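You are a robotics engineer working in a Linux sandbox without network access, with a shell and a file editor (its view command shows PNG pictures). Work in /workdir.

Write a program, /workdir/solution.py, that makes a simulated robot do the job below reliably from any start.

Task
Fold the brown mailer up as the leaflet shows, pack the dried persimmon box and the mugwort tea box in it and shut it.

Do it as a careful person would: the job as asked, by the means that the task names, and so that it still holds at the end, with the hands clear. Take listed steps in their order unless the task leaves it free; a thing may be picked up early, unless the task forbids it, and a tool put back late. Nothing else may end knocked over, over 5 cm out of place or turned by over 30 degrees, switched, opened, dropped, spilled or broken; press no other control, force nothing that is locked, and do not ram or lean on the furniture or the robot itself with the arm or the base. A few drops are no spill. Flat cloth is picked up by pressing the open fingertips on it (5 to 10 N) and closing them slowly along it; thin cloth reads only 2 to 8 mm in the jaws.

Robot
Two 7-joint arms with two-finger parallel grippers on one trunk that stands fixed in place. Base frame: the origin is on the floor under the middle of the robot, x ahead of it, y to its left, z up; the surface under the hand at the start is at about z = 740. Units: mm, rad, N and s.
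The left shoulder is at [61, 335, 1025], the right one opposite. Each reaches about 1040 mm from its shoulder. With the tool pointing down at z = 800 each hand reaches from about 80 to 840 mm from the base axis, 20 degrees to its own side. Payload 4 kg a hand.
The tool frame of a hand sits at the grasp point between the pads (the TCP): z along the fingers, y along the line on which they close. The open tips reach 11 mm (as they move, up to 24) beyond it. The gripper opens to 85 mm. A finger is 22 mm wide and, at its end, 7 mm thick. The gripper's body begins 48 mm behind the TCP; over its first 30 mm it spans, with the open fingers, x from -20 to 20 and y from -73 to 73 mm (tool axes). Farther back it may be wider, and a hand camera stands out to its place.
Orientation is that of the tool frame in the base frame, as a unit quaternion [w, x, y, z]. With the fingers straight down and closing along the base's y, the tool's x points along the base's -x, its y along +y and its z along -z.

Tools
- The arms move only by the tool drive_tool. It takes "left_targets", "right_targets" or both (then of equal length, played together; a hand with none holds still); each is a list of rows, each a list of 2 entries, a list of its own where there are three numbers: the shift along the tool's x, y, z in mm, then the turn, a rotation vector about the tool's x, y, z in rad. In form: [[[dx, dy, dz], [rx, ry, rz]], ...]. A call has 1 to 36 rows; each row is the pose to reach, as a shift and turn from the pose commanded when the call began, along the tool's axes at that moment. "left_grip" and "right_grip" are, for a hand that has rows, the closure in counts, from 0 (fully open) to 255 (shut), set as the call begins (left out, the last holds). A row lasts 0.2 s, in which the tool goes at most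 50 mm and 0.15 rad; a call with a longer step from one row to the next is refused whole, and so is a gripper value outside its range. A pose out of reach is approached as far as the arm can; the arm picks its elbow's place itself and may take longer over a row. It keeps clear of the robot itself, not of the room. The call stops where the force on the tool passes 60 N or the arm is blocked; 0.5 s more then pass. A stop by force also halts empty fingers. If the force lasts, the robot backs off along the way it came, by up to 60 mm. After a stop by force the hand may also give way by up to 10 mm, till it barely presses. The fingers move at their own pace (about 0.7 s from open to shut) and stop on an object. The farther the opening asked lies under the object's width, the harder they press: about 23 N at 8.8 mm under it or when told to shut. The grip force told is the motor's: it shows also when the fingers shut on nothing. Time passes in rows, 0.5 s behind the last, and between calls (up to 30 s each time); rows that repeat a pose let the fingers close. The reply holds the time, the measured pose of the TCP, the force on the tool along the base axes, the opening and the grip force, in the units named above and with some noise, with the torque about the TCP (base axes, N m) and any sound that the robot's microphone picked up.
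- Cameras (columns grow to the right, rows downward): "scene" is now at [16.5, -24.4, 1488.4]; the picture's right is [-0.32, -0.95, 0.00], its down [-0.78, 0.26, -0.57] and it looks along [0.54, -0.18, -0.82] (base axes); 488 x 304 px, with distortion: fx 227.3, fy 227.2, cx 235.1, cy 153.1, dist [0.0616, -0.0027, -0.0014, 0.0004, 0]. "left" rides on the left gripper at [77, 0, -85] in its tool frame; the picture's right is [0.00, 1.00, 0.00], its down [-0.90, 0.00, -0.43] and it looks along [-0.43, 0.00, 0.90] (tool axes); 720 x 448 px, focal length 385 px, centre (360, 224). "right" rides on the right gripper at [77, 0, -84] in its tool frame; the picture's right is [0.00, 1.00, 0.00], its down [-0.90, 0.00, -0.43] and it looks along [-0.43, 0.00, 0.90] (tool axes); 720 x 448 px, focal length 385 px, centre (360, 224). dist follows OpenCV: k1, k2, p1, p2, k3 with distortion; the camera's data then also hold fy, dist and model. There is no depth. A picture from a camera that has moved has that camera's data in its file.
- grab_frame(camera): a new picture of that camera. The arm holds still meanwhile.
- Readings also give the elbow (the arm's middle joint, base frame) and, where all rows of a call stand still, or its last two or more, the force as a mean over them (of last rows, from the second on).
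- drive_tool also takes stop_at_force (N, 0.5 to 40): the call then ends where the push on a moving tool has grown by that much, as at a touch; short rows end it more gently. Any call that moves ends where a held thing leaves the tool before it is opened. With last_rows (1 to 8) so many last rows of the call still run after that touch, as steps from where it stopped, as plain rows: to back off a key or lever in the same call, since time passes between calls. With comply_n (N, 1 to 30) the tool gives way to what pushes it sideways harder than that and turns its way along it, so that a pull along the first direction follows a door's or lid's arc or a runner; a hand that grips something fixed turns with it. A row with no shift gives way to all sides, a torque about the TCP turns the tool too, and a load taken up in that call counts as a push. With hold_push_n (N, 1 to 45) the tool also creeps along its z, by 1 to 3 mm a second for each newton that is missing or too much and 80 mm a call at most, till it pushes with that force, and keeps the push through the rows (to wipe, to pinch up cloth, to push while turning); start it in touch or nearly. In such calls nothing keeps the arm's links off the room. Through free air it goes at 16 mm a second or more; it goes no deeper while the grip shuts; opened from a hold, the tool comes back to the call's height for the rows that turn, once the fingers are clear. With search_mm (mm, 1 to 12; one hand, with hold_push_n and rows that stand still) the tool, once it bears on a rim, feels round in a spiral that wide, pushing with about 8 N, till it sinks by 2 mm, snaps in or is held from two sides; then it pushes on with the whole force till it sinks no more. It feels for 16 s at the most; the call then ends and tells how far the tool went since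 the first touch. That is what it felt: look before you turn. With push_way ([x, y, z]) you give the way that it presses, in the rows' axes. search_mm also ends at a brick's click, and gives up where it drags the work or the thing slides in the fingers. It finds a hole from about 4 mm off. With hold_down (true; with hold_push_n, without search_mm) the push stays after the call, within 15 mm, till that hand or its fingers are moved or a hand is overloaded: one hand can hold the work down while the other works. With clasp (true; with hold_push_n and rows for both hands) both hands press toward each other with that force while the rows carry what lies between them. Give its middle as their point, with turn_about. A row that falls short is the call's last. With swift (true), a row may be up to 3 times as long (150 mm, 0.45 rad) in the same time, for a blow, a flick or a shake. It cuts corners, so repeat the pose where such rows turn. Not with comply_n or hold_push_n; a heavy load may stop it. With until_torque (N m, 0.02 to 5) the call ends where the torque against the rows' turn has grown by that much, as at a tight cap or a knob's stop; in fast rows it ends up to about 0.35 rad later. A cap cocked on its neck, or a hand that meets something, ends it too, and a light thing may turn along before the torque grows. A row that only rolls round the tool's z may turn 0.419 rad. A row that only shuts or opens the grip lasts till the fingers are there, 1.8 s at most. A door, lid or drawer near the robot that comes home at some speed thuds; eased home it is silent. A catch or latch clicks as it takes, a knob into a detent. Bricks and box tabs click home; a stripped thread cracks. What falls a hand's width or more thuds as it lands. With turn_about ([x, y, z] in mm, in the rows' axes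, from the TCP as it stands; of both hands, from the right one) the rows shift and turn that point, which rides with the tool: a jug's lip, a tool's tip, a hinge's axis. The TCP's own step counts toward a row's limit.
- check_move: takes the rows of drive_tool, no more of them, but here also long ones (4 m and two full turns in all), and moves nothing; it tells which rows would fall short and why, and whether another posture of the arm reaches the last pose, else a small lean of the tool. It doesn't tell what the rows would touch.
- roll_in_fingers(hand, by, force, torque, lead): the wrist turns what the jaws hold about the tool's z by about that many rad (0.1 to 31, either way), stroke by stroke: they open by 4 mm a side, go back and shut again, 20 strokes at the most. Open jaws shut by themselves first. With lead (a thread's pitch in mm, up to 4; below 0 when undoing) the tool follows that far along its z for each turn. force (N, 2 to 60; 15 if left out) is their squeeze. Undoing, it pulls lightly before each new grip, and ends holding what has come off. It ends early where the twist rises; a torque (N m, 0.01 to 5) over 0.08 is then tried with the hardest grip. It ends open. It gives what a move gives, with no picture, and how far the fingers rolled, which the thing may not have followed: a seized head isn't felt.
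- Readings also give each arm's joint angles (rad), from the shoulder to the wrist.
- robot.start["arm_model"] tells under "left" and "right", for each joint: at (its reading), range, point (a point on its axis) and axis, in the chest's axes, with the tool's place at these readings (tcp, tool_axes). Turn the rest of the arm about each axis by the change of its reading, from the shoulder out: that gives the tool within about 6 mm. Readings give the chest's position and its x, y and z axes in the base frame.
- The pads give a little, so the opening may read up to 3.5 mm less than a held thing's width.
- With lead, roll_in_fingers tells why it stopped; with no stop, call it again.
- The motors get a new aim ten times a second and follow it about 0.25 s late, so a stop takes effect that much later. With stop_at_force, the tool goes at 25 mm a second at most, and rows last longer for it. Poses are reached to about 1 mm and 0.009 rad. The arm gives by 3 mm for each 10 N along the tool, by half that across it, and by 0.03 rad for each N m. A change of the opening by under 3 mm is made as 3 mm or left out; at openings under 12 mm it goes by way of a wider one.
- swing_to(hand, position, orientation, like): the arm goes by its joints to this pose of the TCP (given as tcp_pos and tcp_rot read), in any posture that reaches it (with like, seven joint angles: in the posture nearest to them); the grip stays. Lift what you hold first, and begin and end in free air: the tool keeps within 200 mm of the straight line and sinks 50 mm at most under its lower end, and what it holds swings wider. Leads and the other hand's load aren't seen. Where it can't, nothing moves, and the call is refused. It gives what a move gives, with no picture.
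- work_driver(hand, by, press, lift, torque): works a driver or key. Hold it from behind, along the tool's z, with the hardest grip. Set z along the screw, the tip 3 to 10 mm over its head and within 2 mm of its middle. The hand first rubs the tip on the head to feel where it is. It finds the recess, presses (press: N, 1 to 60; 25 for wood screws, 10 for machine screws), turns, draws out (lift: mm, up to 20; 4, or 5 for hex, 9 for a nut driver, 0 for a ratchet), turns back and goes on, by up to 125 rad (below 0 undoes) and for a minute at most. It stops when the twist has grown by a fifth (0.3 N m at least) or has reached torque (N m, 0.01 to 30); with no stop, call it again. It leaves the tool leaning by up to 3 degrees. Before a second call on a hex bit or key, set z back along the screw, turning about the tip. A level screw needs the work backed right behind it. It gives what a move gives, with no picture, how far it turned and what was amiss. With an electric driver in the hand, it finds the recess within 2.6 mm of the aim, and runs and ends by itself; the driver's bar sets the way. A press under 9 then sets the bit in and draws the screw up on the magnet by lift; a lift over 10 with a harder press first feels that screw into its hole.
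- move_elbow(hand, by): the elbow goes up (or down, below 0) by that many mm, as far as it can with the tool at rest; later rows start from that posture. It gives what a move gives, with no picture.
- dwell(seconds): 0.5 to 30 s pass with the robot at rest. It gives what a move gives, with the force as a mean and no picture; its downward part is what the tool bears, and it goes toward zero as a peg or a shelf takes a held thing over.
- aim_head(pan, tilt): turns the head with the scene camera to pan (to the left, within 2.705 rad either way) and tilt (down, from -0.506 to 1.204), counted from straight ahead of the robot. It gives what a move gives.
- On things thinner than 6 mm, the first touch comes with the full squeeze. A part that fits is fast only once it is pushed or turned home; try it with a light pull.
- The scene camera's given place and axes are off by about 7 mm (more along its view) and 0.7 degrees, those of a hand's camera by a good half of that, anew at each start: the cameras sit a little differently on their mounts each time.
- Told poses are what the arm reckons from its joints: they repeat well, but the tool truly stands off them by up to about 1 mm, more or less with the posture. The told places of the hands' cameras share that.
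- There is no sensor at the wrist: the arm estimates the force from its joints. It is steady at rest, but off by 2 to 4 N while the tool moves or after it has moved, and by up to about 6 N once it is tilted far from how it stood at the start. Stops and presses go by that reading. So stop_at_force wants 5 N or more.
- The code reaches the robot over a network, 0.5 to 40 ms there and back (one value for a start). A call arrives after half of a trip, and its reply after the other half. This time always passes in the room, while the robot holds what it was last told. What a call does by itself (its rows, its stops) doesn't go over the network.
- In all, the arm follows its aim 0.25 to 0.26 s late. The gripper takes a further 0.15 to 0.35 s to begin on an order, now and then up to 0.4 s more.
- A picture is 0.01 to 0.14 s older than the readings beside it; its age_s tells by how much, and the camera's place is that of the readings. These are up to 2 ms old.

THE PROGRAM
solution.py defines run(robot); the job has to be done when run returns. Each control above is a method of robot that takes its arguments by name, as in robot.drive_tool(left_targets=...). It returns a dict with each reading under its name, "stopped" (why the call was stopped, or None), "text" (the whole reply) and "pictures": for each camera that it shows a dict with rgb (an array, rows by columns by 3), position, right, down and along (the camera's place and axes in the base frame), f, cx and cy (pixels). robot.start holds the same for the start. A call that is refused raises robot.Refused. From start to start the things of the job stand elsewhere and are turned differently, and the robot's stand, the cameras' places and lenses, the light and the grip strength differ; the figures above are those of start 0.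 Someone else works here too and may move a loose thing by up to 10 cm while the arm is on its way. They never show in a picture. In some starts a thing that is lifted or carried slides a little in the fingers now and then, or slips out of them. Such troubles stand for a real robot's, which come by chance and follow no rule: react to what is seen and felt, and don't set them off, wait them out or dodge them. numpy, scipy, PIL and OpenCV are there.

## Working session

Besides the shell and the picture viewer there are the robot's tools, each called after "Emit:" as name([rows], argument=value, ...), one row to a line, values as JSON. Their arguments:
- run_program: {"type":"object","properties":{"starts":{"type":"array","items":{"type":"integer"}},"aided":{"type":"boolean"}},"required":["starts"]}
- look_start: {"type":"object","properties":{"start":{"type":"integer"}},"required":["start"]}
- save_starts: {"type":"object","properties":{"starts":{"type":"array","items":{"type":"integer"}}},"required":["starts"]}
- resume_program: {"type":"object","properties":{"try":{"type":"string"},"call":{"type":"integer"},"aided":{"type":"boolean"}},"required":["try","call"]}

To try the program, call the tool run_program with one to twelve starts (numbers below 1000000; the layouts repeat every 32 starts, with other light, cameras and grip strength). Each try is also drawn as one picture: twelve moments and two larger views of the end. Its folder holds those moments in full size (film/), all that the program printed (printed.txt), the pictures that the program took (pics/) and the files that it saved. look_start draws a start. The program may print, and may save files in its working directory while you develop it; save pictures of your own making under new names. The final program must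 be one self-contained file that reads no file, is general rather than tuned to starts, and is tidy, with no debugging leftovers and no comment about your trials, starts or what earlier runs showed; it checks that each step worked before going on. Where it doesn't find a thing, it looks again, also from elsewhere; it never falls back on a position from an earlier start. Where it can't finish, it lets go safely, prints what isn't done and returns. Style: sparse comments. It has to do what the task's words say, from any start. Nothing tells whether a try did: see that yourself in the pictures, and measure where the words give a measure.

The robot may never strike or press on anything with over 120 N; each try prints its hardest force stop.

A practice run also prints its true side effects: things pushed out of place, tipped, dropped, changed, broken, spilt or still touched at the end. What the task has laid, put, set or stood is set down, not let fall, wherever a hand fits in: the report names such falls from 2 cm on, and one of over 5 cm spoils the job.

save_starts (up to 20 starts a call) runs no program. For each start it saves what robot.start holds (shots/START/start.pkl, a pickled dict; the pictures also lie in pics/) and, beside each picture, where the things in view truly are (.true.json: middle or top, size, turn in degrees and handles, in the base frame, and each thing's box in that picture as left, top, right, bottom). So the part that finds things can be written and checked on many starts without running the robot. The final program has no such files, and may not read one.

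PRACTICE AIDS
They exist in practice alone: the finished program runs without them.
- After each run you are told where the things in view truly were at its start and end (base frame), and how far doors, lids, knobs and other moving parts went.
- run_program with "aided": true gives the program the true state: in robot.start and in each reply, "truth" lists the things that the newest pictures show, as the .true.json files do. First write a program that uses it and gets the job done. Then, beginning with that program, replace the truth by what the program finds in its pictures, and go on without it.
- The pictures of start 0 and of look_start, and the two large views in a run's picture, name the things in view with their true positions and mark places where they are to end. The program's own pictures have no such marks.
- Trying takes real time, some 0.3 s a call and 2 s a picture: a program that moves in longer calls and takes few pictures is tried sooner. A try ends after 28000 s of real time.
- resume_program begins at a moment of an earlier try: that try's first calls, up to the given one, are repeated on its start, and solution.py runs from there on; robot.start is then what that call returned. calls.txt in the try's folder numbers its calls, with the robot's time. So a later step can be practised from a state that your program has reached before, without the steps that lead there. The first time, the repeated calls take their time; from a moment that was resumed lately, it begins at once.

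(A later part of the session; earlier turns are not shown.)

```bash
cd /workdir && ls && wc -l src/* dev/* && cat src/a_core.py
```

```text
dev
lg.sh
lq.sh
mk.sh
pics
run1.py
run2.py
run3.py
run4.py
runs
shots
solution.py
src
start0
tmp
  206 src/a_core.py
   66 src/b_model.py
  251 src/c_sight.py
   80 src/core0.py
   32 src/dev0.py
   31 src/kin0.py
  405 src/m_job.py
   59 dev/hooks.py
 1130 total
"""Folds a roll-end mailer from its flat blank, packs two small boxes in it and shuts it."""
import re
from collections import namedtuple
from contextlib import suppress
from functools import partial

import cv2
import numpy as np
from scipy.spatial.transform import Rotation

LEFT, RIGHT = 1, -1
HAND = {LEFT: 'left', RIGHT: 'right'}
TABLE_Z = 740.0
MOST_ROWS = 36


class Failed(Exception):
    pass


# ---------------------------------------------------------------- geometry

def vec(*a):
    return np.array(a, float)


def unit(v):
    return np.asarray(v, float) / np.linalg.norm(v)


def sin(deg):
    return np.sin(np.radians(deg))


def cos(deg):
    return np.cos(np.radians(deg))


def turn(x=0.0, y=0.0, z=0.0):
    """Rotation matrix of a rotation vector given in degrees."""
    return cv2.Rodrigues(np.radians(vec(x, y, z)))[0]


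def rotvec(R):
    return Rotation.from_matrix(R).as_rotvec()


DOWN = np.diag([-1.0, 1.0, -1.0])


def attitude(side, roll=0.0, tilt=0.0, lean=0.0):
    """Tool down with its camera toward the robot, rolled, then pointed inward by tilt and ahead by lean."""
    return turn(x=-side * tilt) @ turn(y=-lean) @ turn(z=side * roll) @ DOWN


def attitude_angles(side, R):
    """Inverse of attitude, with the roll in the range that the wrist can pass through."""
    x, y, z = Rotation.from_matrix(R @ DOWN).as_euler('XYZ', degrees=True)
    return vec((side * z + 50) % 360 - 50, -side * x, -y)


def tip_reach(opening):
    """How far the fingertips stand beyond the TCP."""
    return np.sqrt(57.5 ** 2 - (opening / 2 - 5.7) ** 2) - 33


def counts(opening):
    return int(np.clip(round(255 * (1 - opening / 85.2)), 0, 255))


class Frame:
    """A place on the table: x toward the lid, y to the left, z up from the table top."""

    def __init__(self, x, y, yaw):
        self.origin, self.yaw, self.R = vec(x, y, TABLE_Z), yaw, turn(z=yaw)

    def point(self, p):
        return self.origin + np.asarray(p, float) @ self.R.T

    def local(self, p):
        return (np.asarray(p, float) - self.origin) @ self.R

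    def pose(self, p, R, tool_point=(0, 0, 0)):
        """The TCP pose that brings a point of the tool to p."""
        return self.point(p - R @ np.asarray(tool_point, float)), self.R @ R

    def tip(self, p, R, opening=0.0):
        return self.pose(vec(*p), R, (0, 0, tip_reach(opening)))

    def low_tip(self, p, R):
        """Like tip for shut fingers, but the height is that of their lowest corner."""
        return self.tip(vec(*p) + [0, 0, 11 * abs(R[2, 0]) + 7.5 * abs(R[2, 1])], R)


# ---------------------------------------------------------------- motion

class Arms:
    """Drives both hands through absolute poses and keeps track of what was commanded."""

    def __init__(self, robot):
        self.robot, self.reply = robot, robot.start
        self.error = {side: np.zeros(3) for side in HAND}
        self.goal = {side: self.pose(side) for side in HAND}

    def call(self, control, **arguments):
        try:
            self.reply = control(**arguments)
        except self.robot.Refused as refusal:
            raise Failed(f'a move was refused ({refusal})') from refusal

    def read(self, side, name):
        return np.array(self.reply[f'{HAND[side]}_{name}'], float)

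    def pose(self, side):
        w, x, y, z = self.read(side, 'tcp_rot')
        return self.read(side, 'tcp_pos') + self.error[side], Rotation.from_quat([x, y, z, w]).as_matrix()

    def correct(self, side, error):
        """Takes into account by how much the tool truly stands off its readings."""
        self.goal[side] = self.shifted(side, error - self.error[side])
        self.error[side] = error

    def lag(self, side):
        """How far something holds the hand off its commanded place."""
        return self.pose(side)[0] - self.goal[side][0]

    @staticmethod
    def between(side, a, b):
        (p0, R0), (p1, R1) = a, b
        change = rotvec(R0.T @ R1)
        if np.linalg.norm(change) < 0.7:
            return (lambda t: (p0 + t * (p1 - p0), R0 @ Rotation.from_rotvec(t * change).as_matrix()),
                    np.linalg.norm(change))
        a0, a1 = attitude_angles(side, R0), attitude_angles(side, R1)
        at = lambda t: (p0 + t * (p1 - p0), attitude(side, *(a0 + t * (a1 - a0))))
        steps = [np.linalg.norm(rotvec(at(t)[1].T @ at(t + 0.1)[1])) for t in np.arange(10) / 10]
        return at, 10 * max(steps)

    def rows(self, ways, step):
        ways = {side: [self.goal[side], *way] for side, way in ways.items()}
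        rows = {side: [] for side in ways}
        for i in range(1, max(map(len, ways.values()))):
            legs = {s: (w[min(i - 1, len(w) - 1)], w[min(i, len(w) - 1)]) for s, w in ways.items()}
            paths = {s: self.between(s, *leg) for s, leg in legs.items()}
            n = max(max(np.linalg.norm(b[0] - a[0]) / step, paths[s][1] / 0.14) for s, (a, b) in legs.items())
            n = max(1, int(np.ceil(n - 1e-6)))
            for side, (at, _) in paths.items():
                rows[side] += [at(k / n) for k in range(1, n + 1)]
        return rows

    def move(self, ways, step=45.0, opening=None, rest=0, touch=None, carrying=False):
        """Plays a list of poses for each hand, at most step mm a row; tells whether a touch of that force ended it."""
        rows = {side: r + r[-1:] * rest for side, r in self.rows(ways, step).items()}
        aims = {side: rows.get(side, [self.goal[side]]) for side in HAND}
        call = {f'{HAND[side]}_grip': counts(mm) for side, mm in (opening or {}).items()}
        if touch:
            call['stop_at_force'] = touch
        for side in rows:
            p0, R0 = self.goal[side]
            call[f'{HAND[side]}_targets'] = [[((p - p0) @ R0).tolist(), rotvec(R0.T @ R).tolist()]
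                                             for p, R in rows[side][:MOST_ROWS]]
        self.call(self.robot.drive_tool, **call)
        stopped, text = self.reply['stopped'], self.reply['text']
        short = 'out of reach' in text or 'short by' in text
        for side in HAND:
            self.goal[side] = self.pose(side) if stopped or (short and side in rows) else aims[side][:MOST_ROWS][-1]
        if stopped and 'left the tool' in stopped and not carrying:
            # Card that springs out from between the jaws ends a call too.
            done = int(re.search(r'row (\d+)', stopped)[1]) - 1
            return self.move({side: way[min(done, len(way) - 1):] for side, way in aims.items()}, step, touch=touch)
        if short or (stopped and not touch):
            raise Failed(f'a move was stopped ({stopped})' if stopped else 'a pose is out of reach')
        if not stopped and max(map(len, rows.values())) > MOST_ROWS:
            return self.move({side: way[MOST_ROWS:] for side, way in rows.items()}, step, touch=touch, carrying=carrying)
        return bool(stopped)

    def swing(self, side, pose):
        """Goes to a pose by the joints, into the posture with the elbow up that the job is done in."""
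        x, y, z, w = Rotation.from_matrix(pose[1]).as_quat()
        self.call(self.robot.swing_to, hand=HAND[side], position=(pose[0] - self.error[side]).tolist(),
                  orientation=[w, x, y, z], like=[0.0, 0.6, 0.0, 1.2, 0.0, 1.3, -1.5])
        self.goal[side] = self.pose(side) if self.reply['stopped'] else pose

    def raise_elbow(self, side):
        self.call(self.robot.move_elbow, hand=HAND[side], by=100)

    def go(self, side, *way, opening=None, **options):
        return self.move({side: way}, opening=None if opening is None else {side: opening}, **options)

    def grip(self, side, opening):
        self.go(side, self.goal[side], opening=opening)

    def grips(self, side, least, most):
        return least < self.read(side, 'opening') < most

    def shifted(self, side, by):
        p, R = self.goal[side]
        return p + by, R

    def backed(self, side, mm):
        p, R = self.goal[side]
        return p - mm * R[:, 2], R

    def wait(self, seconds):
        self.call(self.robot.dwell, seconds=seconds)
```

```bash
cd /workdir && cat src/b_model.py && cat src/c_sight.py
```

```text
# ---------------------------------------------------------------- the blank

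CARD = 2.6
MID = CARD / 2
FLOOR_X, FLOOR_Y, EAR_Y, WING_Y = 59.0, 98.3, 95.0, 87.0
LID_X, TUCK_X, TOP_Y, INNER_Y, EDGE_Y = 122.4, 237.0, 161.3, 168.2, 228.8
RIM_WIDTH = 12.0

Item = namedtuple('Item', 'name colour length width height level')
PERSIMMONS = Item('dried persimmon box', 'orange', 120, 55, 20, CARD)
TEA = Item('mugwort tea box', 'green', 100, 50, 18, CARD + PERSIMMONS.height)


def oblong(x0, x1, y0, y1):
    return [(x0, y0), (x1, y0), (x1, y1), (x0, y1)]


def panels():
    """Name: parent, a point on its crease, the crease's axis and its outline, all as the blank lies flat."""
    out = {
        'floor': (None, None, None, oblong(-FLOOR_X, FLOOR_X, -FLOOR_Y, FLOOR_Y)),
        'front': ('floor', (-FLOOR_X, 0), (0, 1, 0), oblong(-121.5, -FLOOR_X, -EAR_Y, EAR_Y)),
        'back': ('floor', (FLOOR_X, 0), (0, -1, 0), oblong(FLOOR_X, LID_X, -EAR_Y, EAR_Y)),
        'lid': ('back', (LID_X, 0), (0, -1, 0), oblong(LID_X, TUCK_X, -WING_Y, WING_Y)),
        'tuck': ('lid', (TUCK_X, 0), (0, -1, 0), [(TUCK_X, -82.5), (272, -82.5), (287, -76), (293, -61),
                                                  (293, 61), (287, 76), (272, 82.5), (TUCK_X, 82.5)]),
    }
    ear = [(61.5, EAR_Y), (119.6, EAR_Y), (117.6, 125), (103.7, 149.5), (66, 149.5), (61.5, 145)]
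    wing = [(124.4, WING_Y), (229, WING_Y), (211.4, 140.5), (173, 140.5), (152.4, 127.4), (137.4, 114.5), (127.3, 100)]
    for s in HAND:
        for name, parent, y, outline in (
                ('front ear', 'front', EAR_Y, [(-x, y) for x, y in ear[::-1]]),
                ('back ear', 'back', EAR_Y, ear),
                ('wing', 'lid', WING_Y, wing),
                ('outer', 'floor', FLOOR_Y, oblong(-60.2, 60.2, FLOOR_Y, TOP_Y)),
                ('top', ('outer', s), TOP_Y, oblong(-56, 56, TOP_Y, INNER_Y)),
                ('inner', ('top', s), INNER_Y, [(-56, INNER_Y), (56, INNER_Y), (53, EDGE_Y), (-53, EDGE_Y)]),
                ('front tab', ('inner', s), EDGE_Y, oblong(-42, -20, EDGE_Y, EDGE_Y + CARD)),
                ('back tab', ('inner', s), EDGE_Y, oblong(20, 42, EDGE_Y, EDGE_Y + CARD))):
            out[name, s] = (parent, (0, s * y), (s, 0, 0), [(a, s * b) for a, b in outline][::s])
    return out


def slab(outline, thickness):
    return np.array([(x, y, z) for z in (0.0, thickness) for x, y in outline])


PANELS = panels()
SLABS = {name: slab(panel[3], CARD) for name, panel in PANELS.items()}


def placements(angles):
    """For each panel, the rotation and shift that take it from the flat blank to where these fold angles put it."""
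    out = {'floor': (np.eye(3), np.zeros(3))}
    for name, (parent, point, axis, _) in list(PANELS.items())[1:]:
        R0, t0 = out[parent]
        R, p = turn(*(vec(*axis) * angles.get(name, 0.0))), vec(*point, MID)
        out[name] = R0 @ R, R0 @ (p - R @ p) + t0
    return out


def carried(name, angles, p, R=np.eye(3)):
    """A point and an attitude that ride on a panel."""
    Rp, t = placements(angles)[name]
    return Rp @ vec(*p) + t, Rp @ R

# ---------------------------------------------------------------- sight

TRUST = 0.2
CAMERA_SPREAD = (1, 1, 1, 2.5, 2.5, 8, 0.3, 0.3, 0.3)


def mailer(state):
    """The corners of each panel in the base frame."""
    frame = frame_of(state)
    return [frame.point(SLABS[name] @ R.T + t) for name, (R, t) in placements(state).items()]


def block(corners):
    """The shape of a rigid thing that lies on a level."""
    return lambda state: [frame_of(state).point(corners)]


def frame_of(state):
    return Frame(state['x'], state['y'], state['yaw'])


def sample(image, uv):
    shape, uv = uv.shape[:-1], uv.reshape(-1, uv.shape[-2], 2).astype(np.float32)
    return cv2.remap(image, uv, None, cv2.INTER_LINEAR, borderValue=np.nan).reshape(shape)


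class View:
    """A picture. Its signals are 1 on the stuff that they are named after, 0 on the table and NaN where too dark."""

    def __init__(self, camera, picture):
        self.camera, self.position = camera, vec(*picture['position'])
        self.axes = np.array([picture[name] for name in ('right', 'down', 'along')], float)
        self.focal, self.centre = vec(picture['f'], picture.get('fy', picture['f'])), vec(picture['cx'], picture['cy']) - 0.5
        rgb = np.float32(picture['rgb'])
        if 'dist' in picture:
            lens = np.column_stack([np.eye(3, 2) * self.focal, [*self.centre, 1]])
            rgb = cv2.undistort(rgb, lens, vec(*picture['dist']))
        self.size = rgb.shape[:2]
        red, green, blue = np.log(cv2.GaussianBlur(rgb, (0, 0), 0.7) + 6).transpose(2, 0, 1)
        x, y, _ = self.ground({}).transpose(2, 0, 1)
        near = (abs(x - 680) < 250) & (abs(y) < 550) & (green > np.log(60))
        if near.sum() < 500:
            raise Failed('a camera does not see the table')
        table = near & (abs(red - blue - np.percentile((red - blue)[near], 12)) < 0.1)
        red, green, blue = (colour - np.median(colour[table]) for colour in (red, green, blue))
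        warm = red - blue - np.median((red - blue)[table])
        rosy = red - green - np.median((red - green)[table])
        dark = (green < -1.4) & (warm < 0.35)
        self.signal = {name: np.where(dark, np.nan, np.clip(value, 0, 1)).astype(np.float32) for name, value in
                       (('card', warm / 0.42), ('orange', (rosy - 0.2) / 0.3), ('green', np.minimum(-rosy, warm - rosy - 0.1) / 0.2))}

    def mounted(self, state):
        """The camera's place and axes, corrected by what the state knows of its mount."""
        offset = vec(*(state.get((self.camera, i), 0.0) for i in range(9)))
        return self.position + offset[:3] + offset[3:6] @ self.axes, turn(*offset[6:]) @ self.axes

    def project(self, points, state):
        position, axes = self.mounted(state)
        p = (points - position) @ axes.T
        return p[..., :2] / np.maximum(p[..., 2:], 10) * self.focal + self.centre

    def ground(self, state, z=0.0):
        """Where each pixel's ray meets the level plane z mm above the table."""
        position, axes = self.mounted(state)
        uv = np.dstack(np.meshgrid(np.arange(self.size[1]), np.arange(self.size[0])))
        rays = ((uv - self.centre) / self.focal) @ axes[:2] + axes[2]
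        return position + rays * (TABLE_Z + z - position[2]) / np.minimum(rays[..., 2:], -1e-3)

    def cover(self, slabs, state):
        mask = np.zeros(self.size, np.float32)
        for slab in slabs:
            cv2.fillConvexPoly(mask, cv2.convexHull(np.int32(self.project(slab, state) * 8)), 1, shift=3)
        return mask

    def outline(self, slabs, state):
        """Points on the silhouette, as weights of the slabs' corners, with their outward normals in the picture."""
        corners = np.vstack(slabs)
        uv, unit_weights = self.project(corners, state), np.eye(len(corners))
        depth = (corners - self.position) @ self.axes[2]
        weights, normals, first = [], [], 0
        for slab in slabs:
            hull = first + cv2.convexHull(np.float32(uv[first:first + len(slab)]), returnPoints=False)[:, 0]
            first += len(slab)
            for a, b in zip(hull, np.roll(hull, -1)):
                length = np.linalg.norm(corners[b] - corners[a])
                if length > 8 and min(depth[a], depth[b]) > 30:
                    t = np.linspace(4, length - 4, int(length / 5))[:, None] / length
                    weights += list((1 - t) * unit_weights[a] + t * unit_weights[b])
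                    normals += [unit((uv[b] - uv[a])[::-1] * (1, -1))] * len(t)
        weights, normals = np.array(weights), np.array(normals)
        beyond = self.project(weights @ corners, state)[:, None] + normals[:, None] * vec(2, 4)[:, None]
        free = sample(self.cover(slabs, state), beyond).max(1) < 0.5
        return weights[free], normals[free]

    def edges(self, signal, uv, normals, reach):
        """For each point, how far along its normal the signal's nearest falling edge lies; NaN if there is none."""
        steps = np.arange(-reach, reach + 1.0)
        values = sample(self.signal[signal], uv[:, None] + normals[:, None] * steps[:, None]) - 0.5
        inside, outside = values[:, :-1], values[:, 1:]
        falls = (inside >= 0) & (outside < 0)
        places = np.where(falls, steps[:-1] + inside / np.where(falls, inside - outside, 1), np.inf)
        nearest = places[np.arange(len(uv)), abs(places).argmin(1)]
        return np.where(np.isfinite(nearest), nearest, np.nan)


def fit(views, shape, signal, start, spread, reaches=(16, 12, 8, 5, 4, 3, 3)):
    """Moves the entries named in spread till the silhouette lies on the pictures' edges.

    Returns the new state and the mm of silhouette that were confirmed."""
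    state, names = {**dict.fromkeys(spread, 0.0), **start}, list(spread)
    sigma, offset = vec(*spread.values()), np.zeros(len(spread))
    for reach in reaches:
        slabs = shape(state)
        nudged = [{**state, name: state[name] + 0.01} for name in names]
        nudged = [(s, np.vstack(shape(s))) for s in nudged]
        slopes, gaps = [np.zeros((0, len(names)))], [np.zeros(0)]
        for view in views:
            weights, normals = view.outline(slabs, state)
            if len(weights):
                uv = view.project(weights @ np.vstack(slabs), state)
                gaps.append(view.edges(signal, uv, normals, reach))
                slopes.append(np.column_stack([((view.project(weights @ c, s) - uv) * normals).sum(1) / 0.01 for s, c in nudged]))
        gaps, slopes = np.concatenate(gaps), np.vstack(slopes) * sigma
        gaps, slopes, step = gaps[np.isfinite(gaps)], slopes[np.isfinite(gaps)], np.zeros(len(names))
        for _ in range(6):
            trust = slopes.T * TRUST / (1 + ((gaps - slopes @ step) / (0.25 * reach)) ** 2)
            step = np.linalg.solve(trust @ slopes + np.eye(len(names)), trust @ gaps - offset)
        offset += step
        state.update({name: state[name] + change for name, change in zip(names, step * sigma)})
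    return state, 5 * np.sum(abs(gaps - slopes @ step) < 1.3)


def search(view, shape, signal, state, span, turns):
    """Tries the shape at every place within span mm and turns degrees of the state and returns the best."""
    slabs, frame = shape(state), frame_of(state)
    weights, normals = view.outline(slabs, state)
    skip = len(weights) // 120 + 1
    points = frame.local(weights[::skip] @ np.vstack(slabs))
    outward = 9 * normals[::skip] @ view.axes[:2] @ frame.R
    outward[:, 2] *= points[:, 2] > 10
    shifts = np.array([(x, y, 0) for x in np.arange(-span[0], span[0] + 1, 7) for y in np.arange(-span[1], span[1] + 1, 7)])
    best = (-1.0, state)
    for yaw in state['yaw'] + np.arange(-turns, turns + 1, 3):
        turned = Frame(state['x'], state['y'], yaw)
        inside, outside = (sample(view.signal[signal], view.project(turned.point(points + way * outward) + shifts[:, None], state))
                           for way in (-1, 1))
        scores = np.nan_to_num(inside - outside).mean(1)
        x, y, _ = turned.origin + shifts[scores.argmax()]
        if scores.max() > best[0]:
            best = scores.max(), dict(state, x=x, y=y, yaw=yaw)
    return best[1], best[0]


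class Eyes:
    """Keeps what is known of the mailer, the table's edge and the hand cameras' mounts."""

    def __init__(self, robot):
        self.robot = robot
        self.mounts, self.folds, self.angles = {}, {}, {}
        self.box, self.edge = Frame(580, 0, 0), None

    def view(self, camera):
        return View(camera, self.robot.grab_frame(camera=camera)['pictures'][camera])

    def state(self, frame, folds=None):
        x, y, _ = frame.origin
        return dict(self.mounts, x=x, y=y, yaw=frame.yaw) | {name: angle for name, (angle, _) in (folds or {}).items()}

    def scan(self):
        """Finds the mailer roughly with the head's camera."""
        for pan in (None, 0.0, 0.4, -0.4):
            if pan is not None:
                self.robot.aim_head(pan=pan, tilt=0.95)
            with suppress(Failed):
                state, score = search(self.view('scene'), mailer, 'card', self.state(self.box, self.folds), (140, 280), 60)
                if score > 0.28:
                    self.box = frame_of(state)
                    return
        raise Failed('the mailer is nowhere to be seen')

    def calibrate(self, views):
        """Fits the flat blank to pictures of both hands, which also tells how their cameras sit and where the table ends."""
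        start, _ = search(views[-1], mailer, 'card', self.state(self.box), (112, 112), 24)
        start = {name: start[name] for name in ('x', 'y', 'yaw')}
        spread = {(camera, i): sigma for camera in HAND.values() for i, sigma in enumerate(CAMERA_SPREAD)}
        state, _ = fit(views, mailer, 'card', start, dict(spread, x=20, y=20, yaw=5), (24, 16, 12, 8, 5, 4, 3, 3))
        if sum(fit([view], mailer, 'card', state, {'x': 0.1}, (3,))[1] > 250 for view in views) < len(views) - 1:
            raise Failed('the pictures of the blank disagree')
        self.mounts, self.box = {name: state[name] for name in spread}, frame_of(state)
        rim = block(slab(oblong(-300, RIM_WIDTH, -500, 500), 0))
        guesses = [search(view, rim, 'card', self.state(Frame(440, 0, 0)), (105, 0), 12) for view in views]
        state, seen = fit(views, rim, 'card', max(guesses, key=lambda guess: guess[1])[0], dict(x=20, yaw=5))
        if seen < 300:
            raise Failed("the table's edge is not to be seen")
        self.edge = frame_of(state)

    def locate(self, view, folds):
        start = self.state(self.box, folds)
        spread = dict(x=4, y=4, yaw=1.5) | {name: sigma for name, (_, sigma) in folds.items()}
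        state, seen = fit([view], mailer, 'card', start, spread)
        elsewhere, score = search(view, mailer, 'card', start, (112, 112), 24)
        if score > search(view, mailer, 'card', state, (0, 0), 0)[1] + 0.15:
            state, seen = fit([view], mailer, 'card', elsewhere, spread)
        return state, seen

    def shortfall(self, view, state, expected, shares):
        """The fold, if any, that the picture shows to have gone only a share of its expected way."""
        on_table = self.edge.local(view.ground(state))[..., 0] > RIM_WIDTH + 3
        evidence = np.nan_to_num(2 * view.signal['card'] - 1) * on_table
        shown, worst = view.cover(mailer(state), state), (120, {})
        for name, (angle, _) in expected.items():
            old = self.folds.get(name, (0, 0))[0]
            for share in shares if abs(angle - old) > 25 else ():
                short = old + share * (angle - old)
                change = (view.cover(mailer(state | {name: short}), state) - shown) * on_table
                support = np.sum(change * evidence)
                if support > max(worst[0], 0.3 * np.sum(abs(change))):
                    worst = support, {name: (short, 10)}
        return worst[1]

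    def track(self, view, expected, shares):
        """Updates the mailer's place. Tells whether the expected folds are there, or None if it is not in the picture."""
        state, seen = self.locate(view, self.folds | expected)
        short = self.shortfall(view, state, expected, shares)
        if short or (expected and seen < 200):
            state, seen = max((self.locate(view, folds) for folds in (self.folds, self.folds | expected | short)),
                              key=lambda located: located[1])
            expected = None
        if seen < 200:
            return None
        self.box, self.angles = frame_of(state), state
        self.folds.update(expected or {})
        return expected is not None

    def spot(self, view, item, level=0.0):
        """Where a small box lies at that level, and whether enough of it shows to trust this; None if it is not seen."""
        ground = view.ground(self.mounts, level + item.height)
        x, y, _ = self.edge.local(ground).transpose(2, 0, 1)
        mask = np.uint8((view.signal[item.colour] > 0.5) & (abs(x - 260) < 245) & (abs(y) < 680))
        count, labels = cv2.connectedComponents(cv2.dilate(mask, np.ones((7, 7))))
        rects = [cv2.minAreaRect(np.float32(ground[(labels == i) & (mask > 0)][:, :2])) for i in range(1, count)]
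        rects = [(a * b, centre, angle + 90 * (a > b)) for centre, (a, b), angle in rects
                 if min(a, b) > 15 and item.width / 2 < max(a, b) < 1.5 * item.length]
        if not rects:
            return None
        _, centre, yaw = max(rects)
        outline = oblong(-item.width / 2, item.width / 2, -item.length / 2, item.length / 2)
        state, seen = fit([view], block(slab(outline, item.height) + (0, 0, level)), item.colour,
                          self.state(Frame(*centre, yaw)), dict(x=15, y=15, yaw=15), (30, 16, 8, 5, 4))
        return frame_of(state), seen > item.length + item.width
```

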